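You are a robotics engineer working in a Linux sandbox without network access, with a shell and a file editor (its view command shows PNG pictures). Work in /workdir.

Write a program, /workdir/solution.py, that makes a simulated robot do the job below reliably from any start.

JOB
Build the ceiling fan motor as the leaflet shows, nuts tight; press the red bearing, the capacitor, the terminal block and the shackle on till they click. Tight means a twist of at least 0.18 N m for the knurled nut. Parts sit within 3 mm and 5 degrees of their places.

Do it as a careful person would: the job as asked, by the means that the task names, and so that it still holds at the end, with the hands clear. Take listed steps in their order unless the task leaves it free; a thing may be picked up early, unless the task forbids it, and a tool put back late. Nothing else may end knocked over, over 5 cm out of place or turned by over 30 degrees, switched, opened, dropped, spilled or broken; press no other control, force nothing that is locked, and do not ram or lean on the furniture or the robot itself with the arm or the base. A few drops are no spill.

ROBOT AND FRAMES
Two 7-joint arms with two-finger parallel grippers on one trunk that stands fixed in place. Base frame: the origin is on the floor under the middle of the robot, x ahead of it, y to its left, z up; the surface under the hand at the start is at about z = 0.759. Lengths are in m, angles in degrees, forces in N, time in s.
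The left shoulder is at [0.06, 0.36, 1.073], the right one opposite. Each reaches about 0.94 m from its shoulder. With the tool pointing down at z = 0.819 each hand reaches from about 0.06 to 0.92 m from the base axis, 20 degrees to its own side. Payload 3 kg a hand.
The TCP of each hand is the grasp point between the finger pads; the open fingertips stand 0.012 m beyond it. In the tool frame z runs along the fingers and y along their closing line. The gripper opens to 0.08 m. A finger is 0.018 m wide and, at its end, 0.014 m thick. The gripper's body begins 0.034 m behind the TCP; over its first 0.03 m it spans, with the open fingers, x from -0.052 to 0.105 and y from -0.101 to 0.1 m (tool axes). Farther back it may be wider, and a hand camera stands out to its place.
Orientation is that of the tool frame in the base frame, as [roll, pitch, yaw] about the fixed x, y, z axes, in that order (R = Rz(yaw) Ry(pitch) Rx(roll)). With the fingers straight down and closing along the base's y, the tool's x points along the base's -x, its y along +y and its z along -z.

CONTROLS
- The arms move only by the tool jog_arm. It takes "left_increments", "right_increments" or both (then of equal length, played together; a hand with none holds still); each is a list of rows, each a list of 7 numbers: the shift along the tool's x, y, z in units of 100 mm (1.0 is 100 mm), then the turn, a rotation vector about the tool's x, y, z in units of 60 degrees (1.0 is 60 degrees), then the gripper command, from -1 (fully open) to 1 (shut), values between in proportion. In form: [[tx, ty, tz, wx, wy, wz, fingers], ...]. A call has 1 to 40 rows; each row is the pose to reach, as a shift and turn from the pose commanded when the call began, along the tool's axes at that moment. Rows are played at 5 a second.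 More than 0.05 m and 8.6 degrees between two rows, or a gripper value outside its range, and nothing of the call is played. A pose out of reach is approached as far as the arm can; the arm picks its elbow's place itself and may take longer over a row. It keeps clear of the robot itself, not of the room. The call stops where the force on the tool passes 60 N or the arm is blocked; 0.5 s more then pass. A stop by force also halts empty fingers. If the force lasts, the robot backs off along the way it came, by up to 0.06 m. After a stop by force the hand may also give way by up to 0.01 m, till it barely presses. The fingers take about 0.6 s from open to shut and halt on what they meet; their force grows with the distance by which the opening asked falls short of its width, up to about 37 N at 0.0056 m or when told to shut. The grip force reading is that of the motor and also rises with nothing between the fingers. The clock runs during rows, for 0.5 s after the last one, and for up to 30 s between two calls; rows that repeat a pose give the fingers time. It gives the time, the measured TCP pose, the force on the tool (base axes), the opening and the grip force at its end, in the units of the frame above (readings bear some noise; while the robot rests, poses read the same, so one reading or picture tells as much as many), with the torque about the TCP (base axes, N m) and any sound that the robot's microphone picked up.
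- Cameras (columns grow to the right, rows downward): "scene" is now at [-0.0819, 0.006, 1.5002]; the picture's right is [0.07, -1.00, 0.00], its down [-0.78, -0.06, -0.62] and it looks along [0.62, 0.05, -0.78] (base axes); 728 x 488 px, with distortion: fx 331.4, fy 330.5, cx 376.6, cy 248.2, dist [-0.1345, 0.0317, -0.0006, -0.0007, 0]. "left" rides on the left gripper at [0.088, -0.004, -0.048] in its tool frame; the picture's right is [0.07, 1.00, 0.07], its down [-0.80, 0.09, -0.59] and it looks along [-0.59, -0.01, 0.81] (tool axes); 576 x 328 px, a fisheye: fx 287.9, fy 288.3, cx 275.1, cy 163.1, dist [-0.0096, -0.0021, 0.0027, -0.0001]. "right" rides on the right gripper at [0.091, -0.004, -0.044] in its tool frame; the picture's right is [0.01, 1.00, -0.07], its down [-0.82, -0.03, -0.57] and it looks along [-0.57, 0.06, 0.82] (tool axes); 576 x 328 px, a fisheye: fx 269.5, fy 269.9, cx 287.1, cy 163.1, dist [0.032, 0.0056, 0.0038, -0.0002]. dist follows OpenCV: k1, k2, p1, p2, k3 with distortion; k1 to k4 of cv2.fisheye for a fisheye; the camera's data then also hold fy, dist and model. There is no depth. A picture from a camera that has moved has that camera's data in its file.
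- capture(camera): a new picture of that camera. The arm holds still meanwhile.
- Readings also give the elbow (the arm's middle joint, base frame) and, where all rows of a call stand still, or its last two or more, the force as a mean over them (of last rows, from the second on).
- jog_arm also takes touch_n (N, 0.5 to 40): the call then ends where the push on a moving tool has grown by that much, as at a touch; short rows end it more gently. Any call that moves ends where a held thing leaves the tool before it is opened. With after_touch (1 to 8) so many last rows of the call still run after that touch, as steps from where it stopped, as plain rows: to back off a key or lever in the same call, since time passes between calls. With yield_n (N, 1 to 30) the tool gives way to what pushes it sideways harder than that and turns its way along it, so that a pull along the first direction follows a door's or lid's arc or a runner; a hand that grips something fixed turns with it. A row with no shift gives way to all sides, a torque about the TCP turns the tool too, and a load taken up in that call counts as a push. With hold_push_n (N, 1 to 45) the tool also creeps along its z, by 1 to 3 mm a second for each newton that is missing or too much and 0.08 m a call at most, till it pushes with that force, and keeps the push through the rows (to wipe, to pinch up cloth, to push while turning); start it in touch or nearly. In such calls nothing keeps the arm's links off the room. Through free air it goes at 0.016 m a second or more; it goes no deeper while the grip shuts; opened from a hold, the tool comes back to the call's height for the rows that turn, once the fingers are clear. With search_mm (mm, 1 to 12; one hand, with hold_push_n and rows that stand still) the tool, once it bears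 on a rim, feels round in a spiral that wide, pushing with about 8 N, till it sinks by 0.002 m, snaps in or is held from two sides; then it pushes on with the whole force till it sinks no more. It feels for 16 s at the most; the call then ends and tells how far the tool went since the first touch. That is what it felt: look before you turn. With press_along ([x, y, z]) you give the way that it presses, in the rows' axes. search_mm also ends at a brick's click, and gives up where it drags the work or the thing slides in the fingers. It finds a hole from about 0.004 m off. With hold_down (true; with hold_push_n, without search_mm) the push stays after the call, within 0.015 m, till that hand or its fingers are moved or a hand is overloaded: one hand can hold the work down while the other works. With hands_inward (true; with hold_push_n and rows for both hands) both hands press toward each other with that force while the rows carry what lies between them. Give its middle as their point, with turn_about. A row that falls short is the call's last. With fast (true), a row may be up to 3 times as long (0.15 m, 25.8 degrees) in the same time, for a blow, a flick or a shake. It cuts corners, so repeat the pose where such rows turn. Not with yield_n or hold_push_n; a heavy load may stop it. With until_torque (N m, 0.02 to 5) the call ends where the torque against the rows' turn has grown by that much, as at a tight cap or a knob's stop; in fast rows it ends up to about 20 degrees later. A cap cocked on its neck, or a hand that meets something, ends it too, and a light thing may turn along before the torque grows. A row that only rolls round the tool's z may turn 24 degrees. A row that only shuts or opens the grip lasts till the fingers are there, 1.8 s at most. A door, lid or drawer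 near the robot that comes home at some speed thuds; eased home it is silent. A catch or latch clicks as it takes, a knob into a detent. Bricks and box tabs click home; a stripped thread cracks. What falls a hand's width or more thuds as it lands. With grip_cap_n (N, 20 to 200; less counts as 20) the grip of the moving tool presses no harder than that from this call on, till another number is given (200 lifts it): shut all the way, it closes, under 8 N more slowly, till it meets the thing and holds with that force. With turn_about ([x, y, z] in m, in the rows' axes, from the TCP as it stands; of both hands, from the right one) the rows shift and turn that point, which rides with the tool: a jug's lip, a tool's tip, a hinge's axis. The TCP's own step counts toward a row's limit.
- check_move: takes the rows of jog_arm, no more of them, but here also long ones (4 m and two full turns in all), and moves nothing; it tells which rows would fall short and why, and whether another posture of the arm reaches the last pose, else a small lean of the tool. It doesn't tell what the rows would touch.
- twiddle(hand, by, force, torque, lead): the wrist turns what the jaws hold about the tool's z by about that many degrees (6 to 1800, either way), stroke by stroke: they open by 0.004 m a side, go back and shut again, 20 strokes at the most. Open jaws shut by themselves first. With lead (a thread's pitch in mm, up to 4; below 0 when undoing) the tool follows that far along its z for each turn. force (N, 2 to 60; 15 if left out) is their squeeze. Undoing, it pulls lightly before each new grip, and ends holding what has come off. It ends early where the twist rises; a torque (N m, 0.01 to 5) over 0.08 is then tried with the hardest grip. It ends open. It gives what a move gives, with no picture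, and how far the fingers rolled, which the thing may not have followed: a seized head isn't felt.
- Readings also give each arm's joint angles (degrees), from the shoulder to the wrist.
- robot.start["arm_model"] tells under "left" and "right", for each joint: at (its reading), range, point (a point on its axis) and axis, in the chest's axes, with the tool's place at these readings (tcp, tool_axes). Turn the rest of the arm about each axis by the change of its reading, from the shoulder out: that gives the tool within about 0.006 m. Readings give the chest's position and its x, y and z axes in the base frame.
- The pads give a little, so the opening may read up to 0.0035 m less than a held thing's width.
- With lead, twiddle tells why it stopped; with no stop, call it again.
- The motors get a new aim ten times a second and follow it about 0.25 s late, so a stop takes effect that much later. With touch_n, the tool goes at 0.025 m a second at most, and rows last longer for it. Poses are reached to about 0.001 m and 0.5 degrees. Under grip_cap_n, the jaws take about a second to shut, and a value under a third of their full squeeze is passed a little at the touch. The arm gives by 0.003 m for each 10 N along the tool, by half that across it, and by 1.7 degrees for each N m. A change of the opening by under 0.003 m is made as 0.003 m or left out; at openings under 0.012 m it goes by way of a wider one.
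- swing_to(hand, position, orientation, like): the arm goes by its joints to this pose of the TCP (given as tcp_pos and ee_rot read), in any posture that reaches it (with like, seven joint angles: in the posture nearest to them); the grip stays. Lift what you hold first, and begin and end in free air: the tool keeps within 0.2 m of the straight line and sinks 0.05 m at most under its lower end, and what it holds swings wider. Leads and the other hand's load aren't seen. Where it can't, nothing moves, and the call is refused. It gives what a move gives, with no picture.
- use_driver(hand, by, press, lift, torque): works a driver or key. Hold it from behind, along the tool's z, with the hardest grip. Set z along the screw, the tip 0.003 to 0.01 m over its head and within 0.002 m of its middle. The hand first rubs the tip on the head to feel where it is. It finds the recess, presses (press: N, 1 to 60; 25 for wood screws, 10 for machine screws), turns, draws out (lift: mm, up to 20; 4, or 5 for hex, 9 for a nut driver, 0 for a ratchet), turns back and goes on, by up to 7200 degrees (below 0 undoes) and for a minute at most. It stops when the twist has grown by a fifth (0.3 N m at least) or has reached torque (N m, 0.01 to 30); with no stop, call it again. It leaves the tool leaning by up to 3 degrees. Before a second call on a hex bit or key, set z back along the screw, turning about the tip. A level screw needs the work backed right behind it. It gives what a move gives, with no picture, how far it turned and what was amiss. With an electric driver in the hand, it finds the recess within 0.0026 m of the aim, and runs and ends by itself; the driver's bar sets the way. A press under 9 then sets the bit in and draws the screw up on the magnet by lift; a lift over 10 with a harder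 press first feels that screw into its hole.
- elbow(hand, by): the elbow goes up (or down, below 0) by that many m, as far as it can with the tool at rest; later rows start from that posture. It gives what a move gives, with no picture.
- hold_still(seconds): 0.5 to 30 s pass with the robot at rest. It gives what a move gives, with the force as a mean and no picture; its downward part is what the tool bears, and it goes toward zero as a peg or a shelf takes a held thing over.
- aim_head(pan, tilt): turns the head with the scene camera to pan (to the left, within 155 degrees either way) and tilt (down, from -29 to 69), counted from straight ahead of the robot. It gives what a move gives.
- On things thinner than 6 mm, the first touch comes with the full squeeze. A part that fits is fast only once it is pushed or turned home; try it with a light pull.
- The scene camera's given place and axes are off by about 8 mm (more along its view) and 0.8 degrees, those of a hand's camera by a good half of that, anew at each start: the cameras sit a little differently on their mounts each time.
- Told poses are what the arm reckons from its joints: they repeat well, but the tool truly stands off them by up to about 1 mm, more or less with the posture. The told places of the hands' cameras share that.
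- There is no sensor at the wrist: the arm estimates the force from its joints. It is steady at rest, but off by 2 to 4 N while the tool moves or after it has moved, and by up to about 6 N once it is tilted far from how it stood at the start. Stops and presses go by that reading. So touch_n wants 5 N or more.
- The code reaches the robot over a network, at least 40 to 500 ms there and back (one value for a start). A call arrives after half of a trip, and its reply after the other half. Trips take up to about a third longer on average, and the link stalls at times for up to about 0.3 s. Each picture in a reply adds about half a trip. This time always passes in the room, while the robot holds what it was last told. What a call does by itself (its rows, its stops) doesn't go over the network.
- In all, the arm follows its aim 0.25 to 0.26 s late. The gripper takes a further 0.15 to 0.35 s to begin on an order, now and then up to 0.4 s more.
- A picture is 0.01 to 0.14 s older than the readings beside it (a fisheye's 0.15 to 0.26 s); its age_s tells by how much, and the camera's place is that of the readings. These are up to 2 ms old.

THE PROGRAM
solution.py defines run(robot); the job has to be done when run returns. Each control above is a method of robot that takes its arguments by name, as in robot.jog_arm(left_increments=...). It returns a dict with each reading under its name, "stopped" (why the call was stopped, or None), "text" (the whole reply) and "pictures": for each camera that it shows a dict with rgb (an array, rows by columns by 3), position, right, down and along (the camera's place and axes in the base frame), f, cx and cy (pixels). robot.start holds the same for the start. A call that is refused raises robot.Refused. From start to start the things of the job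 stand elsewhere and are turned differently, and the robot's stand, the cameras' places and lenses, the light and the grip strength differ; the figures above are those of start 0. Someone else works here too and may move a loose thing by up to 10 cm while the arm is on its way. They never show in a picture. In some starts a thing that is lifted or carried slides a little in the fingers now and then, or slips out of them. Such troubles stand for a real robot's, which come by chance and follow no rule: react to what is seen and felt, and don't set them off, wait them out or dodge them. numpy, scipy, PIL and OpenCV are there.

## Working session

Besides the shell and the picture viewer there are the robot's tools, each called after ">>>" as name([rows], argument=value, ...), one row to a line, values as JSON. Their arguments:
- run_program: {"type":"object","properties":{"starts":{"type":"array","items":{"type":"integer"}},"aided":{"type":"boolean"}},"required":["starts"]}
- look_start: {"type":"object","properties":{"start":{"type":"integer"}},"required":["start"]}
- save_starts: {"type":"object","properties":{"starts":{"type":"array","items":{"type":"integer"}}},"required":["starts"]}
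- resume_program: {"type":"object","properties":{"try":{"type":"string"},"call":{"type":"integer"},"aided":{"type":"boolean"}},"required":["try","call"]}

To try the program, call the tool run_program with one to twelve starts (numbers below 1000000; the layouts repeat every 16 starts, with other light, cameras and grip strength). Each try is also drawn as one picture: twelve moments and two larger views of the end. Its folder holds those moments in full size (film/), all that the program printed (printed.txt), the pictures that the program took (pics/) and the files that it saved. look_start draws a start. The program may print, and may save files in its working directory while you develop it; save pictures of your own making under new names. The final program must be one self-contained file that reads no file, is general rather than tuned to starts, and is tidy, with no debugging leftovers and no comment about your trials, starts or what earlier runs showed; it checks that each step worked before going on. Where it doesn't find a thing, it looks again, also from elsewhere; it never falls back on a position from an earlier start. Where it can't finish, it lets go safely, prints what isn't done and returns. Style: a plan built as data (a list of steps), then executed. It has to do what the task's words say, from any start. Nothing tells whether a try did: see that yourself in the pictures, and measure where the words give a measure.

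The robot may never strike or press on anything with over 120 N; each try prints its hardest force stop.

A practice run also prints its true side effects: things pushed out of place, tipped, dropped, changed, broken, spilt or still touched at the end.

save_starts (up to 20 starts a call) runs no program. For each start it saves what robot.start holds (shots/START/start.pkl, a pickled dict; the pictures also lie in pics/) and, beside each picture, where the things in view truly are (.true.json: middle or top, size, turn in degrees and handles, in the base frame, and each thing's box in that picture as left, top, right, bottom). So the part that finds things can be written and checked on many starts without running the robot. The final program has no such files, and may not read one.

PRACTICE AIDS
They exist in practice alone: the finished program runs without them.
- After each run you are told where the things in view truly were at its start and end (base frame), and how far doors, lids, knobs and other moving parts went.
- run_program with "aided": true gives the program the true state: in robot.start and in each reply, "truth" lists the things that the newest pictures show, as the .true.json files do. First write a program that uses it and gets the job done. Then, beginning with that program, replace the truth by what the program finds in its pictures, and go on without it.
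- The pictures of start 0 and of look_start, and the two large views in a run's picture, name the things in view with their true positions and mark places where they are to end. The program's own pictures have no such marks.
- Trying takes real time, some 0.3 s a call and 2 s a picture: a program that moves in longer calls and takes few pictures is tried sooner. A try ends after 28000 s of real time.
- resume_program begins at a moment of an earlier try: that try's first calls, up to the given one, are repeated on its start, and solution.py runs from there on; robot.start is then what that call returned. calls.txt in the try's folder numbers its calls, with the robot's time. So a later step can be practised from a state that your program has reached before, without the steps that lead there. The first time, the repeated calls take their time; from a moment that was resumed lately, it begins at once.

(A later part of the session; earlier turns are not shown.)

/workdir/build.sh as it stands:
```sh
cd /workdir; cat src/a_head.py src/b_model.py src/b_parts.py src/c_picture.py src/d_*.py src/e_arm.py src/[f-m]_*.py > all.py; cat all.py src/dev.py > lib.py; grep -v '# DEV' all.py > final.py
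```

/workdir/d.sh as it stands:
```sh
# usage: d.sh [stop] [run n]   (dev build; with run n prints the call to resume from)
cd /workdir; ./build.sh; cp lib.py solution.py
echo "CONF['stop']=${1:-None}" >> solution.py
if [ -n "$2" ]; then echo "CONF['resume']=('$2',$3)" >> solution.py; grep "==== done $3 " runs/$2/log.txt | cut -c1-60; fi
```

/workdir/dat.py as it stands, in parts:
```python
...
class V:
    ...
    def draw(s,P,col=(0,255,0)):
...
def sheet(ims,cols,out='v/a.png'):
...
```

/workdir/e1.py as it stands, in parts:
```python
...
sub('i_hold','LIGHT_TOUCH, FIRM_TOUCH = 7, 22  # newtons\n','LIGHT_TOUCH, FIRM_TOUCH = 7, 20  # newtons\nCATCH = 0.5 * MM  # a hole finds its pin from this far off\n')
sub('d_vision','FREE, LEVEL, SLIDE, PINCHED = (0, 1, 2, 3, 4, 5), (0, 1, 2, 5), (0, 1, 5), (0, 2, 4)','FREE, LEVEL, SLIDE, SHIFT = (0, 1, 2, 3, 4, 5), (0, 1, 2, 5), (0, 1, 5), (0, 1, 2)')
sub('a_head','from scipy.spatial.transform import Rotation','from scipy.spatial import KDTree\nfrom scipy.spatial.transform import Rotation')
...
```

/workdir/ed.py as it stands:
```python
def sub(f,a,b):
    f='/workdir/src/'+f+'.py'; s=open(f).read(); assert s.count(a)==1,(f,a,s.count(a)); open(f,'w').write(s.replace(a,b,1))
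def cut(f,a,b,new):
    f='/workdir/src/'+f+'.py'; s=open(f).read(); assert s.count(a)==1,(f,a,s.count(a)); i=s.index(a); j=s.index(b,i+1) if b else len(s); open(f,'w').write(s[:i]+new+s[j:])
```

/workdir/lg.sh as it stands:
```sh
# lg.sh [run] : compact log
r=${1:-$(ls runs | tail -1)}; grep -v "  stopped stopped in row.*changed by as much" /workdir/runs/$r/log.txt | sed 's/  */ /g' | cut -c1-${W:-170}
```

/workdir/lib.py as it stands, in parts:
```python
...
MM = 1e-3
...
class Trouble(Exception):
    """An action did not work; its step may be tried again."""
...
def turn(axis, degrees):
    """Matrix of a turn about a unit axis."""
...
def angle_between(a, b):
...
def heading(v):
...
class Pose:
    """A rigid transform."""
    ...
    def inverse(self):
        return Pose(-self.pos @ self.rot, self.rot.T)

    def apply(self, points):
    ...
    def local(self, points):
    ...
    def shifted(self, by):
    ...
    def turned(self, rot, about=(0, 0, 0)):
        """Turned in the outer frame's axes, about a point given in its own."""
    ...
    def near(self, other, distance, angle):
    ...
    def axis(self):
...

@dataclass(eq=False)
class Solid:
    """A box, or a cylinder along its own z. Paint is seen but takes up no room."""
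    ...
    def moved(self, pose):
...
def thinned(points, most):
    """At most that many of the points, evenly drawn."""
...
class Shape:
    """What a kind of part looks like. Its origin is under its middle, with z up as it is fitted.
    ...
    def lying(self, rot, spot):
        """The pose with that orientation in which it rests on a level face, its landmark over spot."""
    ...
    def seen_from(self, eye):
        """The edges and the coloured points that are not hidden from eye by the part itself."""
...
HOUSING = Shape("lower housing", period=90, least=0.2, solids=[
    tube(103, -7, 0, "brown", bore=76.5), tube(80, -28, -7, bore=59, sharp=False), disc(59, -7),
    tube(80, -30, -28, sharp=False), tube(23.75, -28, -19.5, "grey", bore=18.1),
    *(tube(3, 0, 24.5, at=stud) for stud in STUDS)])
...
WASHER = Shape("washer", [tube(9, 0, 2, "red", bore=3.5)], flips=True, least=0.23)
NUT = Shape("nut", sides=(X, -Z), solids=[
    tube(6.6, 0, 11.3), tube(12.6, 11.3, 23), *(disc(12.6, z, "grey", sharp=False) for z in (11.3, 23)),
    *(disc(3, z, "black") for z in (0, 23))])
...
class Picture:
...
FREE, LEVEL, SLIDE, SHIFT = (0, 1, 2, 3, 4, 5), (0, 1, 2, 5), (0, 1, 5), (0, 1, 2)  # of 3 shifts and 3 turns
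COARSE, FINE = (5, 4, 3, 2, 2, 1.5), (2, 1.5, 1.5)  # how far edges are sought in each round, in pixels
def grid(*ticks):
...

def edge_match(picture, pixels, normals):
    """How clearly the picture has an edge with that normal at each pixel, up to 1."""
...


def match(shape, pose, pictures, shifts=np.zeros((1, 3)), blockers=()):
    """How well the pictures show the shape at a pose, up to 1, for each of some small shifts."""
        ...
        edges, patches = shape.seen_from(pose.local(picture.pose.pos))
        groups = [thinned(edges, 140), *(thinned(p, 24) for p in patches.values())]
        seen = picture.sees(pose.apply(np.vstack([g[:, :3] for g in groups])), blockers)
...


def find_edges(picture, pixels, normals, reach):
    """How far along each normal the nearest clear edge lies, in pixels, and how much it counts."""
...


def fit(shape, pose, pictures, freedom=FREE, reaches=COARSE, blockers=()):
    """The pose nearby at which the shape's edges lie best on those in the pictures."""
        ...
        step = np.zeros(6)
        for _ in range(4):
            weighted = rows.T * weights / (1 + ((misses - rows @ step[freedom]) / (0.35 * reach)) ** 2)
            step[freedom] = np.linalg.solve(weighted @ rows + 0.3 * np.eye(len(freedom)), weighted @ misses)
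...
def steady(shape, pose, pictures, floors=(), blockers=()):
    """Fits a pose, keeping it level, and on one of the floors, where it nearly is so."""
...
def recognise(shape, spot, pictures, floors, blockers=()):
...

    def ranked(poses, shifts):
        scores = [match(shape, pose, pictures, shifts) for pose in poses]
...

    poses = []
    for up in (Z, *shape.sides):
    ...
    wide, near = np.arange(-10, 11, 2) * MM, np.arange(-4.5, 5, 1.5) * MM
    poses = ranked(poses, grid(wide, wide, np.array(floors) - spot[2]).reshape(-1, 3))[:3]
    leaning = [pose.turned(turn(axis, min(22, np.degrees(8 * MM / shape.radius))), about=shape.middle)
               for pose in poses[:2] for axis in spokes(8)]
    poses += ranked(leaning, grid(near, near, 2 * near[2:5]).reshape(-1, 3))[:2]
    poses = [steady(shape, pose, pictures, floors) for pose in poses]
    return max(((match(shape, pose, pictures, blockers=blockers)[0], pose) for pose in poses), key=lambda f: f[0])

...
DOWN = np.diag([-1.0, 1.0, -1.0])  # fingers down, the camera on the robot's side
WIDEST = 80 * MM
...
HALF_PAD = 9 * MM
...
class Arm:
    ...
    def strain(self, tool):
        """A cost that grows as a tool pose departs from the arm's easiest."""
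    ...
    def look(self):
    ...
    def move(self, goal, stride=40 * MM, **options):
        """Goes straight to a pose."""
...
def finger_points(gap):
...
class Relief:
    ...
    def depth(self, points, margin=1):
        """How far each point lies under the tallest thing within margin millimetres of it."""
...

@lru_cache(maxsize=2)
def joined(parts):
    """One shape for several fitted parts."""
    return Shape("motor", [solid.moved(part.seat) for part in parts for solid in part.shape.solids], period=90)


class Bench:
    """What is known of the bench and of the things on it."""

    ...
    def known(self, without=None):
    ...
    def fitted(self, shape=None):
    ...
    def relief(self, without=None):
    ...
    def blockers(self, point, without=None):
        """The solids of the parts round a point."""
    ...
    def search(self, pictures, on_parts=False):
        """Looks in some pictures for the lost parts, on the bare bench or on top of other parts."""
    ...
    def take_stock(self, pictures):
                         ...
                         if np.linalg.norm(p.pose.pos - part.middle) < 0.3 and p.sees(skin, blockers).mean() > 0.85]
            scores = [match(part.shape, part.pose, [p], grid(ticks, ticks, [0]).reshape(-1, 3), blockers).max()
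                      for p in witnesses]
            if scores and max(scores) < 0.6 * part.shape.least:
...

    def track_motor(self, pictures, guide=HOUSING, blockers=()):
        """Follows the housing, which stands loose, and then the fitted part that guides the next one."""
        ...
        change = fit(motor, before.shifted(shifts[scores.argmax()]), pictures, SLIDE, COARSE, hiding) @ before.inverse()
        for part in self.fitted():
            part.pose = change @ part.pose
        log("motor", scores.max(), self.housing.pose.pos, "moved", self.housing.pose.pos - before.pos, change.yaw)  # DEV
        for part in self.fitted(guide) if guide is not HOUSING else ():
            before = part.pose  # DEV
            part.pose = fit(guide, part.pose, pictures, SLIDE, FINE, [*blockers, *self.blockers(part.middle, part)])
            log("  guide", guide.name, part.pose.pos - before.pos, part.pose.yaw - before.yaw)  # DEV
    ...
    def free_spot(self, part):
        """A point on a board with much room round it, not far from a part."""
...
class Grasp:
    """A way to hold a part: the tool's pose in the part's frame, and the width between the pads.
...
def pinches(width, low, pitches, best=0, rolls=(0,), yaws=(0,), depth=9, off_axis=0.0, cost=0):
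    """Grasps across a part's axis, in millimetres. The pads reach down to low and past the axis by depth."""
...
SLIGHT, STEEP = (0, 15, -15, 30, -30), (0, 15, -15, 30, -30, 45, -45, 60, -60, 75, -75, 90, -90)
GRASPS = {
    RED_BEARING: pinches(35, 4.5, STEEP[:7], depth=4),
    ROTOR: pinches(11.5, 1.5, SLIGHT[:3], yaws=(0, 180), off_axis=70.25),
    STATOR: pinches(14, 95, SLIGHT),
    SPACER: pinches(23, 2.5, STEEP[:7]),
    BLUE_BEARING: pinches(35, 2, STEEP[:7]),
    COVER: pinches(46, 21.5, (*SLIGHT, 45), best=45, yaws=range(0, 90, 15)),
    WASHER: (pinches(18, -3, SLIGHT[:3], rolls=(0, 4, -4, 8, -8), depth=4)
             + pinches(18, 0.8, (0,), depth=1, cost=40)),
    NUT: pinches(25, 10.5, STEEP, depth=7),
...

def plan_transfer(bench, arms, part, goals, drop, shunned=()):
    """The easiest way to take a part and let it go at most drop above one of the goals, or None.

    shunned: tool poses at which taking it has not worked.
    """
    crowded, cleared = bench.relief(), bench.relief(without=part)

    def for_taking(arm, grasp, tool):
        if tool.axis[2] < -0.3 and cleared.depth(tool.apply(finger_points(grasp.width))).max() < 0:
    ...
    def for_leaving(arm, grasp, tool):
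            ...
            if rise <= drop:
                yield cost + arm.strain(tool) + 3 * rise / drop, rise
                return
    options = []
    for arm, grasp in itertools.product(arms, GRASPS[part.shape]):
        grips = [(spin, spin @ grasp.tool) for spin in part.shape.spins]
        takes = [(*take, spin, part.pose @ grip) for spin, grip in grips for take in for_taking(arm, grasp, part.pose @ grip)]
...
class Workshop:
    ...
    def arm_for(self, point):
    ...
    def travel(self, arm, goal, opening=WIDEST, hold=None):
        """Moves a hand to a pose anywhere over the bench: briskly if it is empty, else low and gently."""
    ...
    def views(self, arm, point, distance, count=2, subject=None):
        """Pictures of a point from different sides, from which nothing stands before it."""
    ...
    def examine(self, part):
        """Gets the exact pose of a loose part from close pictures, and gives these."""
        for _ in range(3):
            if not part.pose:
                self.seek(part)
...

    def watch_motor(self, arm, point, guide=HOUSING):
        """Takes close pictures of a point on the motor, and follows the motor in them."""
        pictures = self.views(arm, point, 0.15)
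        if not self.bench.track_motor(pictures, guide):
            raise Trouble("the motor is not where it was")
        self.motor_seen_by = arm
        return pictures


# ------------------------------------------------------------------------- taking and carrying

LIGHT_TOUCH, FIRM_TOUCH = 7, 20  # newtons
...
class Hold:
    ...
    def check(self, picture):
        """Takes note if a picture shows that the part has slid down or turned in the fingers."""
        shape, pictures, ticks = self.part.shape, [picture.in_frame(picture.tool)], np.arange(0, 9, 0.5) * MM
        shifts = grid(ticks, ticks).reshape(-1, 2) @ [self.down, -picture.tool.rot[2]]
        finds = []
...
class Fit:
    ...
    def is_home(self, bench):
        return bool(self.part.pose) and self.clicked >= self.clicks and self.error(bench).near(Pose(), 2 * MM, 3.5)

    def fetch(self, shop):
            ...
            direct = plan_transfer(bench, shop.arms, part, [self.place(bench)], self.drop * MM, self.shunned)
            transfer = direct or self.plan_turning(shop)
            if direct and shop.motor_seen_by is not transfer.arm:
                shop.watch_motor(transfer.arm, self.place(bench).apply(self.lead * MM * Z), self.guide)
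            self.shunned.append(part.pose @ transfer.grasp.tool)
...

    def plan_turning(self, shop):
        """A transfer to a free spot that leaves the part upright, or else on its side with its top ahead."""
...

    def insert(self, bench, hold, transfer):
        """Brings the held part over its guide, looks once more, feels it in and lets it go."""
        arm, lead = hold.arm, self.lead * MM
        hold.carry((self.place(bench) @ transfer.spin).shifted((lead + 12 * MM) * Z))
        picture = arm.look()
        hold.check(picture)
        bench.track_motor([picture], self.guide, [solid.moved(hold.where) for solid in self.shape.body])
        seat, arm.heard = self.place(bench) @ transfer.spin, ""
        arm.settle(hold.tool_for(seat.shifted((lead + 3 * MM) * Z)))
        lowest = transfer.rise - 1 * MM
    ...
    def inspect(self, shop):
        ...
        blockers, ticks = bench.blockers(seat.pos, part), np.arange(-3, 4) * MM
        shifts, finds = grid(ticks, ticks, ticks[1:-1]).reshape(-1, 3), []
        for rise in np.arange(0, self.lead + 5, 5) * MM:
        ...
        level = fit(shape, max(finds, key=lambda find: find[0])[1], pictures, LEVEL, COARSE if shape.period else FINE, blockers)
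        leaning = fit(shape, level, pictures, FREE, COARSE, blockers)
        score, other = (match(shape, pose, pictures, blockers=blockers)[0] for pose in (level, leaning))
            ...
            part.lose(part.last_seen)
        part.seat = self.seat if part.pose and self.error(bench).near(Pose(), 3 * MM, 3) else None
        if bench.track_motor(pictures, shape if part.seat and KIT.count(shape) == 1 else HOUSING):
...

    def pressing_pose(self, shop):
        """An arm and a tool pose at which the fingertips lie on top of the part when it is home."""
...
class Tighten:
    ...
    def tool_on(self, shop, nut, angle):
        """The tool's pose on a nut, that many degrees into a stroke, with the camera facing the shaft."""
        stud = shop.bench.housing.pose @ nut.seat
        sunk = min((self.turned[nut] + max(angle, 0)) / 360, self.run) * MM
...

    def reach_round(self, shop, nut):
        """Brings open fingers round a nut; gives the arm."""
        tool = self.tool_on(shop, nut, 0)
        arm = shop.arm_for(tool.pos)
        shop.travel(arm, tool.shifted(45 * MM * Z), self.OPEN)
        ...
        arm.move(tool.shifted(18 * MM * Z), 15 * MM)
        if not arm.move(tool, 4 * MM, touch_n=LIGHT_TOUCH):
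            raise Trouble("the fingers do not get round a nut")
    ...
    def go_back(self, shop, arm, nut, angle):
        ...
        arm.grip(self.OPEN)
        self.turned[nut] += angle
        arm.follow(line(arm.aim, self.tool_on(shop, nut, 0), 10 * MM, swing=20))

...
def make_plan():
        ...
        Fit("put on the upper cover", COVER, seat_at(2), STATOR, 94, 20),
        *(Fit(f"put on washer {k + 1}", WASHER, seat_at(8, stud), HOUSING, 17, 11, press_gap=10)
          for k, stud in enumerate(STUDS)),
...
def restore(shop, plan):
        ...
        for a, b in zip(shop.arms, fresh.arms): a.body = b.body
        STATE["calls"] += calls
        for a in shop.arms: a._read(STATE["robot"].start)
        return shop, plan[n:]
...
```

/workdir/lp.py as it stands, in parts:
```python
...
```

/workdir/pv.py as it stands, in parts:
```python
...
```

```bash
cd /workdir; cat > e2.py <<'E'
from ed import *
sub('g_grasp','''    WASHER: (pinches(18, -3, SLIGHT[:3], rolls=(0, 4, -4, 8, -8), depth=4)
             + pinches(18, 0.8, (0,), depth=1, cost=40)),''','''    WASHER: (pinches(18, -6.3, (0,), depth=7.3) + pinches(18, -4.5, (0,), rolls=(4, -4), depth=5.5)
             + pinches(18, -3, SLIGHT[:3], rolls=(0, 4, -4, 8, -8), depth=4, cost=10)
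             + pinches(18, 0.8, (0,), depth=1, cost=40)),''')
sub('g_grasp','''@dataclass
class Transfer:''','''def makeshift_grasps(bench, part):
    """Ways to pinch a part however it lies, with the fingertips as low as its surroundings let them go."""
    cleared, grasps = bench.relief(without=part), []
    skin = part.pose.apply(thinned(part.shape.fine_skin, 2000))
    lengthwise = heading(part.pose.rot[:, 0 if abs(part.pose.rot[2, 0]) < 0.3 and part.shape.period else 2])
    for yaw, pitch, aside in itertools.product(range(0, 360, 15), SLIGHT, (0, -5, 5)):
        rot = turn(Z, lengthwise + yaw) @ turn(Y, pitch) @ DOWN
        across = (skin - part.middle) @ rot[:, 1]
        width = round(np.ptp(across), 3)
        tool = Pose(part.middle + rot @ (aside * MM, (across.min() + across.max()) / 2, -4 * MM), rot)
        fingers = np.vstack([finger_points(width), finger_points(width + 12 * MM)])
        lack = max(0.0, cleared.depth(tool.apply(fingers)).max() + 0.5 * MM)
        tool = tool.shifted(lack * Z)
        between = tool.local(skin)
        between = between[(np.abs(between[:, 0]) < HALF_PAD) & (np.abs(between[:, 2] - 3 * MM) < HALF_PAD)]
        ends = [between[side * between[:, 1] > 0.47 * width] for side in (-1, 1)]
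        if width < WIDEST - 18 * MM and all(map(len, ends)):
            skew = angle_between(ends[1].mean(0) - ends[0].mean(0), Y)
            cost = 0.5 * skew + 0.1 * abs(pitch) + 0.5 * abs(aside) + lack / MM
            grasps += [Grasp(part.pose.inverse() @ tool, width, cost, grounded=lack > 4 * MM)] * int(skew < 15)
    return grasps


@dataclass
class Transfer:''')
sub('g_grasp','def plan_transfer(bench, arms, part, goals, drop, shunned=()):','def plan_transfer(bench, arms, part, goals, drop, shunned, makeshift=False):')
sub('g_grasp','''    shunned: tool poses at which taking it has not worked.
    """
''','''    shunned: tool poses at which taking it has not worked.
    makeshift: whether any pinch will do, since the part only has to be moved out of a tight spot.
    """
    grasps, spins = (makeshift_grasps(bench, part), [Pose()]) if makeshift else (GRASPS[part.shape], part.shape.spins)
''')
sub('g_grasp','itertools.product(arms, GRASPS[part.shape])','itertools.product(arms, grasps)')
sub('g_grasp','for spin in part.shape.spins]','for spin in spins]')
sub('g_grasp','yield cost + arm.strain(tool) + 3 * rise / drop, rise','yield cost + arm.strain(tool) + 2 * rise / drop, rise')
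cut('j_steps','    def plan_turning(self, shop):','    def insert(','''    def plan_detour(self, shop):
        """A transfer to a free spot that leaves the part upright, or on its side with its top ahead, or as it lies."""
        spot = shop.bench.free_spot(self.part)
        for rot in (np.eye(3), turn(Y, 90) @ turn(Z, 90), self.part.pose.rot):
            goals = [self.shape.lying(turn(Z, yaw) @ rot, spot) for yaw in (0, 45, -45, 90, -90)]
            transfer = plan_transfer(shop.bench, shop.arms, self.part, goals, 8 * MM, self.shunned,
                                     makeshift=rot is self.part.pose.rot)
            if transfer:
                return transfer
        raise Trouble(f"there is no way to grip the {self.shape.name}")

''')
sub('j_steps','self.plan_turning(shop)','self.plan_detour(shop)')
sub('j_steps','self.error(bench).near(Pose(), 2 * MM, 3.5)','self.error(bench).near(Pose(), 2.5 * MM, 3.5)')
sub('j_steps','for _ in range(3):\n            pictures = shop.examine','for _ in range(4):\n            pictures = shop.examine')
sub('m_plan','HOUSING, 17, 11, press_gap','HOUSING, 17, 12, press_gap')
E
python e2.py; ./d.sh None 032_start0 8; tail -3 runs/032_start0/calls.txt | cut -c1-100
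cat > t23.py <<'E'
from lp import *
import time
shop=ck('032_start0',8); b=shop.bench
ws=[p for p in b.parts if p.shape is WASHER and not p.seat]
st=make_plan()[8]
for w in ws:
    t=time.time(); print(w.pose.pos); plan_transfer(b,shop.arms,w,[st.place(b)],.012,[]); print(time.time()-t)
w=min(ws,key=lambda p:p.pose.pos[0]); P=[pic('032_start0',n) for n in (18,19,20)]
w.pose=None
b.search(P); st.part=w
t=time.time(); tr=st.plan_detour(shop); print(time.time()-t, (w.pose@tr.grasp.tool).pos, tr.grasp.grounded, tr.goal.pos)
sheet([V(p,w.middle,.03,300,1.2).draw(w.pose.apply(WASHER.seen_from(w.pose.local(p.pose.pos))[0][:,:3])).draw((w.pose@tr.grasp.tool).apply(np.array([q for q in finger_points(tr.opening) if q[2]>.0115])),(0,0,255)) for p in P],3)
E
V=1 python t23.py
```

```text
 496  827 p9 ==== done 8 put on washer 1 q [[-4, -7, -4, 136
571 944.8 s jog_arm
572 946.0 s swing_to
573 947.3 s jog_arm
[0.55621783 0.11858708 0.7760654 ]
   0    0 p0 plan washer left cost 22.83 pitch 15.00 open 29.00 yaws -348.30 -45.60 tilts 15.00 15.00 rise 6.11
1.1579413414001465
[0.56714702 0.16069969 0.77606539]
   0    0 p0 plan washer left cost 13.77 pitch 0.00 open 29.00 yaws -29.92 -45.60 tilts 0.00 0.00 rise 9.41
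1.3550243377685547
[0.50978342 0.12023669 0.77606538]
   0    0 p0 plan washer left cost 24.64 pitch 8.00 open 35.00 yaws -21.71 -45.60 tilts 8.00 8.00 rise 7.85
1.0735089778900146
   0    0 p0 found washer (517.1 115.2 775.7) tilt 48.54 [0.54, 0.56, 0.56, 0.34, 0.18]
   0    0 p0 plan washer left cost 20.46 pitch 63.12 open 35.00 yaws -111.81 -111.81 tilts 15.00 15.00 rise 0.00
0.630394458770752 [0.51568212 0.11165524 0.78998587] True [0.50166562 0.2329011  0.77470971]
```

View /workdir/v/a.png

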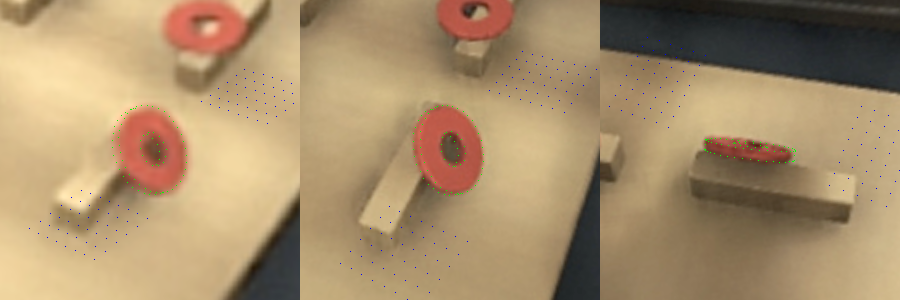

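>>> resume_program(try="032_start0", call=573, aided=true)

```text
start 0: the program ran to its end; ended at 1575 s after 399 calls; force stops 0; side effects: none; picture: runs/033_start0/film.png
truly, at the start (base frame, m): rotor ring middle [0.569, -0.259, 0.776], turned -96.0 degrees; rewound stator middle [0.555, -0.429, 0.828], turned -96.0 degrees; brass spacer middle [0.443, -0.31, 0.773], turned -96.0 degrees; blue sealed bearing middle [0.449, -0.255, 0.773], turned -96.0 degrees; upper motor cover middle [0.51, 0.423, 0.787], turned -36.0 degrees; red fibre washer middle [0.567, 0.161, 0.777], turned 171.0 degrees; red fibre washer middle [0.557, 0.118, 0.777], turned -160.0 degrees; red fibre washer middle [0.52, 0.168, 0.777], turned 171.0 degrees; red fibre washer middle [0.51, 0.12, 0.777], turned -15.0 degrees; black nylon collar middle [0.357, -0.503, 0.771], turned -64.0 degrees; capacitor carrier middle [0.377, -0.243, 0.786], turned -96.0 degrees; red sealed bearing middle [0.455, -0.195, 0.773], turned -96.0 degrees; knurled nut middle [0.409, 0.229, 0.779], turned 176.0 degrees; knurled nut middle [0.355, 0.126, 0.779], turned 67.0 degrees; knurled nut middle [0.367, 0.192, 0.779], turned -47.0 degrees; knurled nut middle [0.368, 0.151, 0.779], turned -144.0 degrees
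truly, at the end (base frame, m): rewound stator middle [0.476, -0.036, 0.847], turned -100.0 degrees; upper motor cover middle [0.475, -0.036, 0.831], turned -95.0 degrees; red fibre washer middle [0.405, -0.094, 0.819], turned -154.0 degrees; red fibre washer middle [0.547, 0.022, 0.819], turned -164.0 degrees; red fibre washer middle [0.534, -0.107, 0.819], turned 122.0 degrees; red fibre washer middle [0.417, 0.035, 0.819], turned -32.0 degrees; black nylon collar middle [0.357, -0.503, 0.771], turned -64.0 degrees; capacitor carrier middle [0.377, -0.243, 0.786], turned -96.0 degrees; knurled nut middle [0.534, -0.107, 0.837], turned 178.0 degrees; knurled nut middle [0.355, 0.127, 0.779], turned 67.0 degrees; knurled nut middle [0.417, 0.035, 0.837], turned -44.0 degrees; knurled nut middle [0.368, 0.153, 0.779], turned -143.0 degrees; can capacitor middle [0.422, -0.363, 0.782], turned -41.0 degrees; terminal block middle [0.459, -0.405, 0.777], turned -152.0 degrees; hanging shackle middle [0.446, -0.47, 0.78], turned -156.0 degrees; wound stator middle [0.744, 0.308, 0.9], turned 126.0 degrees
truly, parts that move: left start button slides from 0 (shut) to 4 (open) mm: -0 at the start, -0 to -0 on the way, -0 at the end; right start button slides from 0 (shut) to 4 (open) mm: -0 at the start, -0 to -0 on the way, -0 at the end; right pause button slides from 0 (shut) to 4 (open) mm: -0 at the start, -0 to -0 on the way, -0 at the end; left emergency stop head turns from 0 (shut) to 45 (open) degrees: -0 at the start, -0 to -0 on the way, -0 at the end; right emergency stop head turns from 0 (shut) to 45 (open) degrees: -0 at the start, -0 to -0 on the way, -0 at the end; right emergency stop slides from 0 (shut) to 5 (open) mm: -0 at the start, -0 to -0 on the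 way, -0 at the end
put on washer 2: the washer is not to be seen
put on nut 2: the nut is not home
put on nut 2: the fingers missed the nut
put on nut 2: the fingers missed the nut
put on nut 2: the fingers missed the nut
put on nut 2: the fingers missed the nut
put on nut 2: the fingers missed the nut
Not done: put on nut 2; put on nut 3; put on nut 4; tighten the nuts; slide on the collar; slide on the carrier; press on the terminal block; press on the capacitor; press on the shackle
sounds | notes ['526:NOTE swing off (0.6 0.1 -0.5 0.0 -0.1 -0', '821:NOTE swing off (-1.4 0.0 1.4 -0.1 0.1 0.', '835:NOTE swing off (-1.9 0.0 1.9 0.1 -0.6 -0', '850:NOTE swing off (2.2 -0.0 -2.1 -0.1 0.0 0', '864:NOTE swing off (-1.8 0.1 1.8 -0.0 -0.3 0', '880:NOTE swing off (-1.4 0.1 1.4 -0.1 0.0 0.'] | maxF 6 pics 92 cpu 40
```

```bash
cd /workdir; sh lg.sh | grep -v " motor \| hover \| looks " | head -170
```

```text
 505 961 p4 examine washer 0.04 (506.7 125.6 768.1) tilt 35.52 yaw -0.31 change (-3.1 5.3 -9.0)
 526 997 p10 NOTE swing off (0.6 0.1 -0.5 0.0 -0.1 -0.1 0.4) (np.float64(0.0022294703637219335), np.float64(0.19942533054040143))
 560 1041 p21 TROUBLE put on washer 2 the washer is not to be seen ['attempt', 'do', 'fetch', 'examine', 'seek']
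 615 1124 p38 found washer (416.5 35.2 823.0) tilt 22.15 [0.54, 0.58, 0.44, 0.39, 0.25, 0.09, 0.13, 0.11, 0.14]
 622 1137 p40 examine washer 0.61 (417.3 34.8 820.8) tilt 13.82 yaw 3.27 change (0.9 -0.4 -2.3)
 622 1137 p40 plan washer left cost 45.93 pitch 16.96 open 25.00 yaws -46.12 -53.46 tilts 4.09 16.96 rise 6.60
 630 1153 p41 gripped True 15.80 18.00 (0.6 0.2 0.1)
 635 1158 p43 in hand 0.40 (0.0 0.0 0.0) 0.00 0.35
 638 1163 p43 lower 7 (-0.8 -0.4 12.8) F (0.0 -1.1 -1.7) 
 640 1166 p43 lower 7 (0.3 0.1 14.1) F (1.0 -0.5 -1.1) 
 642 1169 p43 lower 7 (1.1 -0.2 14.4) F (1.5 -0.7 -1.6) 
 644 1174 p43 lower 7 (-0.7 -0.5 0.7) F (1.7 -3.3 0.3) 
 654 1189 p45 inspect 0.51 0.50 (-1.2 0.5 0.6) tilt 3.26 yaw 0.20 TRUE d[0.0, -0.4, -0.7] yaw -32.0 tilt 0 z [0.818, 0.82]
 654 1189 p45 ==== done 9 put on washer 2 q [[-5, -7, -3, 136, 0, 51, -8], [42, 4, 1, 143, 0, 34, 58]]
 661 1200 p47 examine washer 0.58 (556.6 117.7 777.1) tilt 0.00 yaw -1.22 change (0.4 -0.9 -0.0)
 661 1200 p47 plan washer left cost 22.38 pitch 15.00 open 35.00 yaws -341.22 -345.99 tilts 15.00 15.00 rise 10.45
 668 1214 p48 gripped True 16.90 18.00 (-0.2 0.1 0.3)
 673 1220 p50 in hand 0.66 (0.0 0.0 0.0) 0.00 0.57
 682 1234 p50 lower 7 (-0.2 -0.5 0.4) F (1.9 -0.5 -0.6) 
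 692 1248 p52 inspect 0.52 0.51 (-0.4 -0.9 0.4) tilt 4.17 yaw 0.13 TRUE d[0.2, 0.5, -0.5] yaw -164.0 tilt 0 z [0.818, 0.82]
 692 1248 p52 ==== done 10 put on washer 3 q [[-5, -7, -3, 136, 0, 51, -8], [31, 21, 3, 118, -2, 42, -71]]
 699 1258 p54 examine washer 0.69 (567.0 162.9 777.1) tilt 0.00 yaw -2.48 change (-0.1 2.2 0.0)
 699 1258 p54 plan washer left cost 10.15 pitch 0.00 open 35.00 yaws -352.48 -315.88 tilts 0.00 0.00 rise 9.41
 706 1273 p55 gripped True 16.20 18.00 (0.0 0.2 -0.2)
 711 1281 p57 in hand 0.39 (0.0 0.0 0.0) 0.00 0.34
 718 1293 p57 lower 7 (0.1 -0.2 0.2) F (0.7 -0.4 -0.9) 
 729 1309 p59 inspect 0.48 0.48 (-0.1 -0.3 0.8) tilt 3.22 yaw 0.17 TRUE d[0.5, -0.1, -0.8] yaw -155.0 tilt 0 z [0.818, 0.82]
 729 1309 p59 ==== done 11 put on washer 4 q [[-5, -7, -3, 136, 0, 51, -8], [49, 17, 3, 124, -1, 40, -54]]
 736 1320 p61 examine nut 0.48 (408.6 231.1 779.6) tilt 0.00 yaw 0.46 change (-0.6 1.6 -0.0)
 736 1320 p61 plan nut right cost 9.12 pitch 0.00 open 42.00 yaws -299.54 -296.02 tilts 0.00 0.00 rise 0.00
 751 1348 p64 gripped True 25.20 25.00 (0.1 0.5 0.8)
 756 1356 p66 in hand 0.27 (0.0 0.0 0.0) 0.00 0.24
 761 1364 p66 lower 7 (0.4 -0.4 10.2) F (0.8 -0.2 2.0) 
 763 1369 p66 lower 7 (-1.0 -0.8 0.2) F (-1.4 1.0 1.3) 
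 773 1382 p68 inspect 0.53 0.55 (-1.9 -1.6 0.4) tilt 3.61 yaw 0.02 TRUE d[0.1, 0.3, -0.7] yaw 178.0 tilt 0 z [0.826, 0.849]
 773 1382 p68 ==== done 12 put on nut 1 q [[27, 14, -1, 128, 1, 38, 52], [10, 0, -16, 129, 0, 51, -6]]
 781 1395 p70 examine nut 0.53 (366.1 193.3 779.6) tilt 0.00 yaw 3.89 change (-0.8 1.2 -0.0)
 781 1395 p70 plan nut left cost 2.87 pitch 15.00 open 42.00 yaws -56.11 -53.57 tilts 15.00 15.00 rise 0.00
 794 1417 p73 gripped True 24.80 25.00 (0.0 -0.3 -0.1)
 799 1423 p75 in hand 0.29 (0.0 0.0 0.0) 0.00 0.25
 804 1432 p75 lower 7 (0.4 -1.0 1.4) F (1.5 -1.2 0.2) 
 814 1445 p77 inspect 0.65 0.65 (0.4 -0.2 0.6) tilt 1.50 yaw 0.49 TRUE d[-0.5, -0.5, -1.0] yaw -44.0 tilt 0 z [0.826, 0.849]
 814 1445 p77 TROUBLE put on nut 2 the nut is not home ['attempt', 'do']
 820 1455 p79 examine nut 0.59 (417.7 35.3 838.1) tilt 0.00 yaw -4.26 change (0.4 4.2 0.1)
 820 1455 p79 plan nut left cost 0.33 pitch 0.00 open 42.00 yaws -64.28 -63.98 tilts 0.00 0.00 rise 0.00
 821 1460 p79 NOTE swing off (-1.4 0.0 1.4 -0.1 0.1 0.1 -0.0) (np.float64(0.0005267525401742584), np.float64(14.186998333793909))
 825 1465 p80 gripped False 42.10 25.00 (0.2 -0.1 0.3)
 827 1468 p80 TROUBLE put on nut 2 the fingers missed the nut ['attempt', 'do', 'fetch', 'take']
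 834 1477 p82 examine nut 0.62 (417.6 35.5 838.4) tilt 0.00 yaw 0.87 change (-0.1 0.2 0.3)
 834 1477 p82 plan nut left cost 0.52 pitch 0.00 open 42.00 yaws -39.13 -43.98 tilts 0.00 0.00 rise 0.00
 835 1481 p82 NOTE swing off (-1.9 0.0 1.9 0.1 -0.6 -0.2 0.5) (np.float64(0.00036184549804284304), np.float64(14.186093624416161))
 839 1487 p83 gripped False 42.10 25.00 (-0.1 -0.7 0.4)
 841 1490 p83 TROUBLE put on nut 2 the fingers missed the nut ['attempt', 'do', 'fetch', 'take']
 848 1499 p85 examine nut 0.42 (417.5 35.6 839.0) tilt 0.00 yaw 2.99 change (0.1 -0.1 0.6)
 848 1499 p85 plan nut left cost 0.55 pitch 0.00 open 42.00 yaws -87.07 -83.98 tilts 0.00 0.00 rise 0.00
 850 1505 p85 NOTE swing off (2.2 -0.0 -2.1 -0.1 0.0 0.1 0.0) (np.float64(0.0003141538149085151), np.float64(14.18792782720255))
 854 1510 p86 gripped False 42.10 25.00 (-0.1 -0.1 -0.5)
 856 1513 p86 TROUBLE put on nut 2 the fingers missed the nut ['attempt', 'do', 'fetch', 'take']
 863 1522 p88 examine nut 0.60 (417.7 35.0 838.1) tilt 0.00 yaw 7.22 change (0.1 -0.9 -0.9)
 863 1522 p88 plan nut left cost 0.88 pitch 0.00 open 42.00 yaws -22.78 -33.98 tilts 0.00 0.00 rise 0.00
 864 1525 p88 NOTE swing off (-1.8 0.1 1.8 -0.0 -0.3 0.0 -0.1) (np.float64(0.000216178845055219), np.float64(14.1885096344764))
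 868 1531 p89 gripped False 42.10 25.00 (0.2 0.3 -0.1)
 870 1534 p89 TROUBLE put on nut 2 the fingers missed the nut ['attempt', 'do', 'fetch', 'take']
 878 1546 p91 examine nut 0.39 (417.0 35.4 838.5) tilt 0.00 yaw 12.48 change (-0.5 0.3 0.5)
 878 1546 p91 plan nut left cost 1.04 pitch 0.00 open 42.00 yaws -107.59 -93.98 tilts 0.00 0.00 rise 0.00
 880 1551 p91 NOTE swing off (-1.4 0.1 1.4 -0.1 0.0 0.1 0.2) (np.float64(0.0004180081653334848), np.float64(14.186849730132948))
 884 1557 p92 gripped False 42.10 25.00 (0.2 0.7 -0.1)
 886 1560 p92 TROUBLE put on nut 2 the fingers missed the nut ['attempt', 'do', 'fetch', 'take']
 895 1575 p92 END [('lower housing', [474.5, -34.9, 822.3])]
```

```bash
cd /workdir; sh lg.sh | grep " motor " | cut -c1-90 | head -24; python - <<'E'
from ed import *
sub('a_head','return Pose(-self.pos @ self.rot, self.rot.T)','return Pose(-self.pos @ self.rot, np.linalg.inv(self.rot))')
sub('dev','''        STATE["calls"] += calls
''','''        STATE["calls"] += CONF.get("call", calls)
        for p in shop.bench.known(): p.pose = Pose(p.pose.pos, Rotation.from_matrix(p.pose.rot).as_matrix())
''')
E
cat > d.sh <<'E'
# usage: d.sh [stop] [run n]   (dev build; with run n prints the call to resume from)
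cd /workdir; ./build.sh; cp lib.py solution.py
echo "CONF['stop']=${1:-None}" >> solution.py
if [ -n "$2" ]; then echo "CONF['resume']=('$2',$3)" >> solution.py
t=$(grep "==== done $3 " runs/$2/log.txt | awk '{print $1}'); e=$(tail -1 runs/$2/log.txt | awk '{print $1}'); c=$(tail -1 runs/$2/calls.txt | awk '{print $1}')
grep -q " END " runs/$2/log.txt && t=$((t+c-e))
echo "CONF['call']=$t" >> solution.py; echo resume at $t; fi
E
./d.sh None 033_start0 9
```

```text
 635 1158 p43 motor 0.47 (476.6 -36.2 810.1) moved (0.6 0.1 0.0) 0.04
 654 1189 p45 motor 0.51 (475.4 -36.4 810.1) moved (-1.2 -0.1 0.0) -0.44
 673 1220 p50 motor 0.37 (475.8 -35.5 810.1) moved (0.4 0.9 0.0) -0.08
 692 1248 p52 motor 0.47 (475.5 -36.4 810.1) moved (-0.3 -0.9 0.0) 0.19
 711 1281 p57 motor 0.30 (475.9 -35.4 810.1) moved (0.4 1.0 0.0) 0.13
 729 1309 p59 motor 0.47 (475.7 -36.4 810.1) moved (-0.2 -1.0 0.0) -0.27
 744 1335 p63 motor 0.50 (475.8 -36.4 810.1) moved (0.1 -0.0 0.0) 0.27
 756 1356 p66 motor 0.37 (475.6 -36.3 810.1) moved (-0.2 0.1 0.0) 1.70
 773 1382 p68 motor 0.44 (475.8 -36.4 810.1) moved (0.2 -0.1 0.0) 0.49
 787 1405 p72 motor 0.49 (475.6 -36.2 810.1) moved (-0.3 0.2 0.0) -2.28
 799 1423 p75 motor 0.45 (474.1 -34.6 810.1) moved (-1.4 1.6 0.0) -0.14
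 814 1445 p77 motor 0.50 (474.5 -34.9 810.1) moved (0.4 -0.3 0.0) 2.01
resume at 731
```

```bash
cd /workdir; cat > e2.py <<'E'
from ed import *
cut('f_bench','@lru_cache(maxsize=2)\ndef joined','class Bench:','''@lru_cache(maxsize=2)
def joined(seated):
    """One shape for several shapes at their seats, and another for those of their solids that are off the axis."""
    solids = [solid.moved(seat) for shape, seat in seated for solid in shape.solids]
    return Shape("motor", solids), Shape("studs", [s for s in solids if np.linalg.norm(s.pose.pos[:2]) > 50 * MM])


''')
cut('f_bench','    def track_motor(self','        for part in self.fitted():\n            part.pose = change','''    def track_motor(self, pictures, guide=HOUSING, blockers=(), reach=0):
        """Follows the housing, which stands loose, and then the fitted part that guides the next one.

        reach: how much farther than usual to look for it, in millimetres.
        """
        rigid = [part for part in self.fitted() if part.shape.radius > 60 * MM or part.shape in (WASHER, NUT)]
        (motor, studs), before = joined(tuple((part.shape, part.seat) for part in rigid)), self.housing.pose
        hiding = [*blockers, *(s.moved(part.pose) for part in self.known() for s in part.shape.body
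                               if part not in rigid and np.linalg.norm(part.middle - before.pos) < 0.13)]
        wide, near = np.arange(-reach, reach + 1, 24) * MM, np.arange(-12, 13) * MM
        score, pose = best_match(motor, [before.shifted(shift) for shift in lattice(wide, wide, [0])], pictures,
                                 lattice(near, near, [0]), hiding)
        if score < HOUSING.least:
            log("motor not seen", score)  # DEV
            return False
        pose = fit(motor, pose, pictures, SLIDE[:2], COARSE, hiding)
        yaws, bulk = np.arange(-6, 6.1, 0.5), [*hiding, *(s.moved(pose) for s in motor.body if s not in studs.solids)]
        scores = [match(studs, pose.turned(turn(Z, yaw)), pictures, blockers=bulk)[0] - 0.01 * abs(yaw) for yaw in yaws]
        change = fit(motor, pose.turned(turn(Z, yaws[np.argmax(scores)])), pictures, SLIDE, FINE, hiding) @ before.inverse()
''')
sub('f_bench','log("motor", scores.max(), self.housing.pose.pos, "moved", self.housing.pose.pos - before.pos, change.yaw)','log("motor", score, max(scores), self.housing.pose.pos, self.housing.pose.yaw)')
sub('d_vision','''def edge_match(''','''def lattice(*ticks):
    """All combinations of some ticks, one in each row."""
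    return grid(*ticks).reshape(-1, len(ticks))


def edge_match(''')
sub('d_vision','''def find_edges(''','''def ranked_matches(shape, poses, pictures, shifts, blockers=()):
    """Each pose at its best shift, with its score before it; the best first."""
    scores = [match(shape, pose, pictures, shifts, blockers) for pose in poses]
    finds = [(s.max(), pose.shifted(shifts[s.argmax()])) for s, pose in zip(scores, poses)]
    return sorted(finds, key=lambda find: -find[0])


def best_match(shape, poses, pictures, shifts=np.zeros((1, 3)), blockers=()):
    return ranked_matches(shape, poses, pictures, shifts, blockers)[0]


def find_edges(''')
cut('d_wide','    def ranked(poses, shifts):','    poses = []','''    def best(poses, shifts, count):
        return [pose for _, pose in ranked_matches(shape, poses, pictures, shifts)[:count]]

''')
sub('d_wide','poses = ranked(poses, grid(wide, wide, np.array(floors) - spot[2]).reshape(-1, 3))[:3]','poses = best(poses, lattice(wide, wide, np.array(floors) - spot[2]), 3)')
sub('d_wide','''    poses += ranked(leaning, grid(near, near, 2 * near[2:5]).reshape(-1, 3))[:2]
    poses = [steady(shape, pose, pictures, floors) for pose in poses]
    return max(((match(shape, pose, pictures, blockers=blockers)[0], pose) for pose in poses), key=lambda f: f[0])''','''    poses += best(leaning, lattice(near, near, 2 * near[2:5]), 2)
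    return best_match(shape, [steady(shape, pose, pictures, floors) for pose in poses], pictures, blockers=blockers)''')
sub('f_bench','''            scores = [match(part.shape, part.pose, [p], grid(ticks, ticks, [0]).reshape(-1, 3), blockers).max()
                      for p in witnesses]''','''            scores = [match(part.shape, part.pose, [p], lattice(ticks, ticks, [0]), blockers).max() for p in witnesses]''')
sub('i_hold','grid(ticks, ticks).reshape(-1, 2) @','lattice(ticks, ticks) @')
cut('j_steps','        shifts, finds = grid(ticks','        leaning = fit','''        heights = [seat.shifted(rise * Z) for rise in np.arange(0, self.lead + 5, 5) * MM]
        level = best_match(shape, heights, pictures, lattice(ticks, ticks, ticks[1:-1]), blockers)[1]
        level = fit(shape, level, pictures, LEVEL, COARSE if shape.period else FINE, blockers)
''')
E
python e2.py; ./build.sh; cat > t24.py <<'E'
from lp import *
import time
for c,nss in ((9,((49,),(50,),(51,52),(57,))),(11,((58,59),(62,63),(66,))),(12,((67,68),(71,72),(75,),(76,77)))):
  for ns in nss:
   for y in (0,3):
    b=ck('033_start0',c).bench
    for p in b.fitted(): p.pose=Pose((.478,-.036,.8101),turn(Z,-5.6+y))@p.seat
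    t=time.time(); b.track_motor([pic('033_start0',n) for n in ns])
  print(time.time()-t)
E
V=1 python t24.py
```

```text
   0    0 p0 motor not seen 0.00
   0    0 p0 motor not seen 0.00
   0    0 p0 motor 0.36 0.29 (475.7 -35.5 810.1) -6.06
   0    0 p0 motor 0.24 0.28 (475.7 -35.5 810.1) -6.07
   0    0 p0 motor 0.45 0.35 (475.5 -36.4 810.1) -5.90
   0    0 p0 motor 0.32 0.32 (475.5 -36.4 810.1) -5.90
   0    0 p0 motor 0.37 0.07 (472.6 -38.8 810.1) -2.88
   0    0 p0 motor 0.28 0.14 (472.9 -39.1 810.1) -2.31
0.2911491394042969
   0    0 p0 motor 0.39 0.38 (475.8 -36.4 810.1) -5.99
   0    0 p0 motor 0.30 0.35 (475.8 -36.4 810.1) -5.99
   0    0 p0 motor 0.46 0.42 (475.8 -36.4 810.1) -5.73
   0    0 p0 motor 0.32 0.39 (475.8 -36.4 810.1) -5.73
   0    0 p0 motor 0.42 0.33 (475.7 -36.3 810.1) -5.64
   0    0 p0 motor 0.32 0.29 (475.7 -36.3 810.1) -5.64
0.3252382278442383
   0    0 p0 motor 0.38 0.43 (475.8 -36.3 810.1) -5.58
   0    0 p0 motor not seen 0.18
   0    0 p0 motor 0.48 0.37 (475.7 -36.3 810.1) -5.80
   0    0 p0 motor 0.39 0.33 (475.7 -36.3 810.1) -5.79
   0    0 p0 motor 0.23 0.18 (475.6 -36.4 810.1) -5.85
   0    0 p0 motor not seen 0.19
   0    0 p0 motor 0.39 0.30 (475.6 -35.9 810.1) -5.83
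   0    0 p0 motor 0.27 0.27 (475.6 -35.9 810.1) -5.82
0.5937886238098145
```

```bash
cd /workdir; python - <<'E'
from ed import *
sub('d_vision','thinned(edges, 140)','thinned(edges, 140 + len(edges) // 2)')
E
./build.sh; sed -i 's/(49,),//; s/for y in (0,3)/for y in (1,)/' t24.py; V=1 python t24.py; python pv.py 033_start0 2 57 75 50 66
```

```text
   0    0 p0 motor 0.26 0.30 (475.7 -35.5 810.1) -6.07
   0    0 p0 motor 0.42 0.34 (475.5 -36.4 810.1) -5.90
   0    0 p0 motor 0.33 0.08 (472.3 -38.5 810.1) -3.36
0.28664088249206543
   0    0 p0 motor 0.37 0.38 (475.8 -36.4 810.1) -5.99
   0    0 p0 motor 0.39 0.40 (475.8 -36.4 810.1) -5.73
   0    0 p0 motor 0.40 0.32 (475.7 -36.3 810.1) -5.64
0.32619428634643555
   0    0 p0 motor 0.34 0.41 (475.8 -36.3 810.1) -5.58
   0    0 p0 motor 0.44 0.35 (475.7 -36.3 810.1) -5.79
   0    0 p0 motor 0.22 0.11 (474.3 -34.9 810.1) -6.09
   0    0 p0 motor 0.35 0.29 (475.6 -35.9 810.1) -5.83
0.5973529815673828
```

View /workdir/v/a.png

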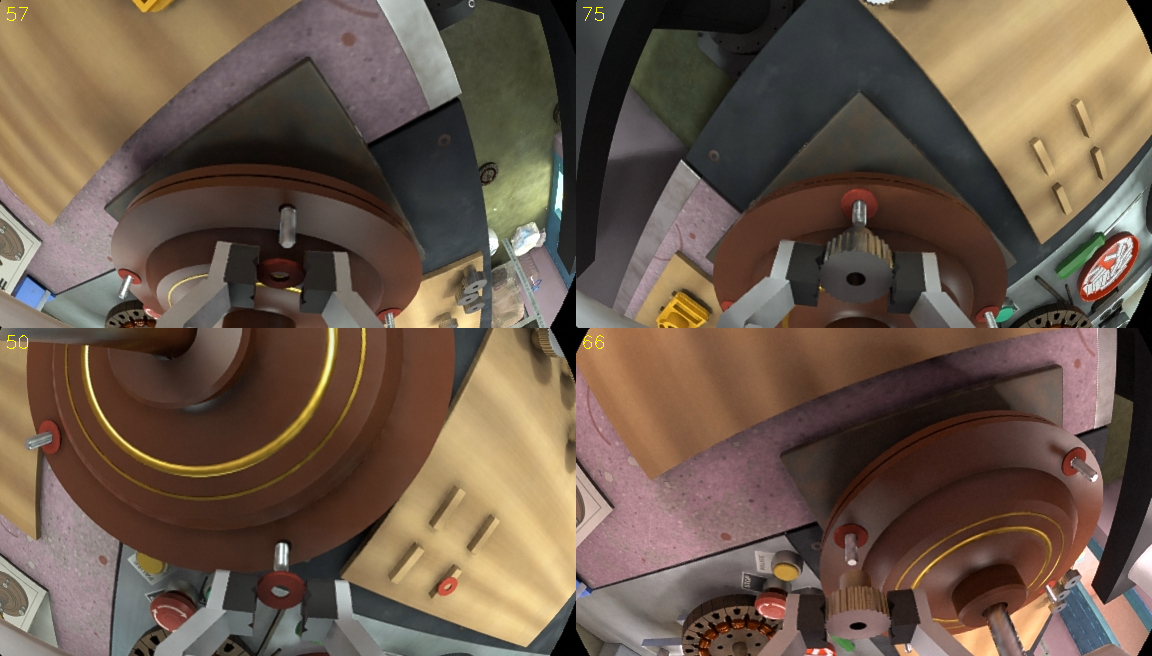

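```bash
cd /workdir; cat > e2.py <<'E'
from ed import *
sub('d_vision','thinned(edges, 140 + len(edges) // 2)','thinned(edges, max(140, len(edges) // 3))')
sub('f_bench','def track_motor(self, pictures, guide=HOUSING, blockers=(), reach=0):','def track_motor(self, pictures, guide=HOUSING, reach=0):')
sub('f_bench','''        hiding = [*blockers, *(s.moved(part.pose) for part in self.known() for s in part.shape.body
                               if part not in rigid and np.linalg.norm(part.middle - before.pos) < 0.13)]''','''        hiding = [solid.moved(part.pose) for part in self.known() for solid in part.shape.body
                  if part not in rigid and np.linalg.norm(part.middle - before.pos) < 0.13]''')
sub('f_bench','FINE, [*blockers, *self.blockers(part.middle, part)])','FINE, self.blockers(part.middle, part))')
cut('h_shop','    def watch_motor(self',None,'''    def watch_motor(self, arm, point, guide=HOUSING):
        """Follows the motor in close pictures of a point of its frame; steps back to find it if it has been moved."""
        bench = self.bench
        if not bench.track_motor(self.views(arm, bench.housing.pose.apply(point), 0.16), guide):
            bench.track_motor(self.views(arm, bench.housing.pose.pos, 0.28), reach=120)
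            if not bench.track_motor(self.views(arm, bench.housing.pose.apply(point), 0.2), guide):
                raise Trouble("the motor is not to be seen")
        self.motor_seen_by = arm


''')
sub('j_steps','shop.watch_motor(transfer.arm, self.place(bench).apply(self.lead * MM * Z), self.guide)','shop.watch_motor(transfer.arm, self.seat.apply(self.lead / 2 * MM * Z), self.guide)')
sub('j_steps','''        hold.carry((self.place(bench) @ transfer.spin).shifted((lead + 12 * MM) * Z))
        picture = arm.look()
        hold.check(picture)
        bench.track_motor([picture], self.guide, [solid.moved(hold.where) for solid in self.shape.body])
        seat, arm.heard = self.place(bench) @ transfer.spin, ""
''','''        hold.carry(seat.shifted((lead + 12 * MM) * Z))
        hold.check(arm.look())
        arm.heard = ""
''')
sub('j_steps','arm, lead = hold.arm, self.lead * MM\n','arm, lead, seat = hold.arm, self.lead * MM, self.place(bench) @ transfer.spin\n')
cut('j_steps','        part.seat = self.seat if part.pose and','    def pressing_pose','''        seen, part.seat = part.pose, self.seat if part.pose and self.error(bench).near(Pose(), 3 * MM, 3) else None
        shop.motor_seen_by = shop.working if bench.track_motor(pictures, self.guide) else None
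        part.pose, part.seat = seen, None

''')
cut('j_steps','        tool = self.tool_on(shop, nut, 0)\n        arm = shop.arm_for','        if not arm.move(tool, 4','''        arm = shop.arm_for(nut.middle)
        shop.watch_motor(arm, nut.seat.pos)
        tool = self.tool_on(shop, nut, 0)
        shop.travel(arm, tool.shifted(22 * MM * Z), self.OPEN)
''')
cut('j_steps','        stud = shop.bench.housing.pose @ nut.seat','    def reach_round','''        housing = shop.bench.housing.pose
        top = housing.apply(self.seat_after(nut, angle).apply((NUT.height - 0.5 * MM) * Z))
        return Pose(top, turn(Z, heading(housing.pos - top) + self.STROKE / 2 - angle) @ DOWN)

    def seat_after(self, nut, angle):
        """A nut's place in the housing's frame once it is turned that much farther."""
        before, after = np.minimum((self.turned[nut] + np.array([0, angle])) / 360, self.run)
        return nut.seat.shifted((before - after) * MM * Z)

''')
sub('j_steps','''        self.turned[nut] += angle
''','''        nut.seat = self.seat_after(nut, angle)
        nut.pose = shop.bench.housing.pose @ nut.seat
        self.turned[nut] += angle
        shop.motor_seen_by = None
''')
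E
python e2.py; ./d.sh None 027_start0 7
```

```text
resume at 461
```

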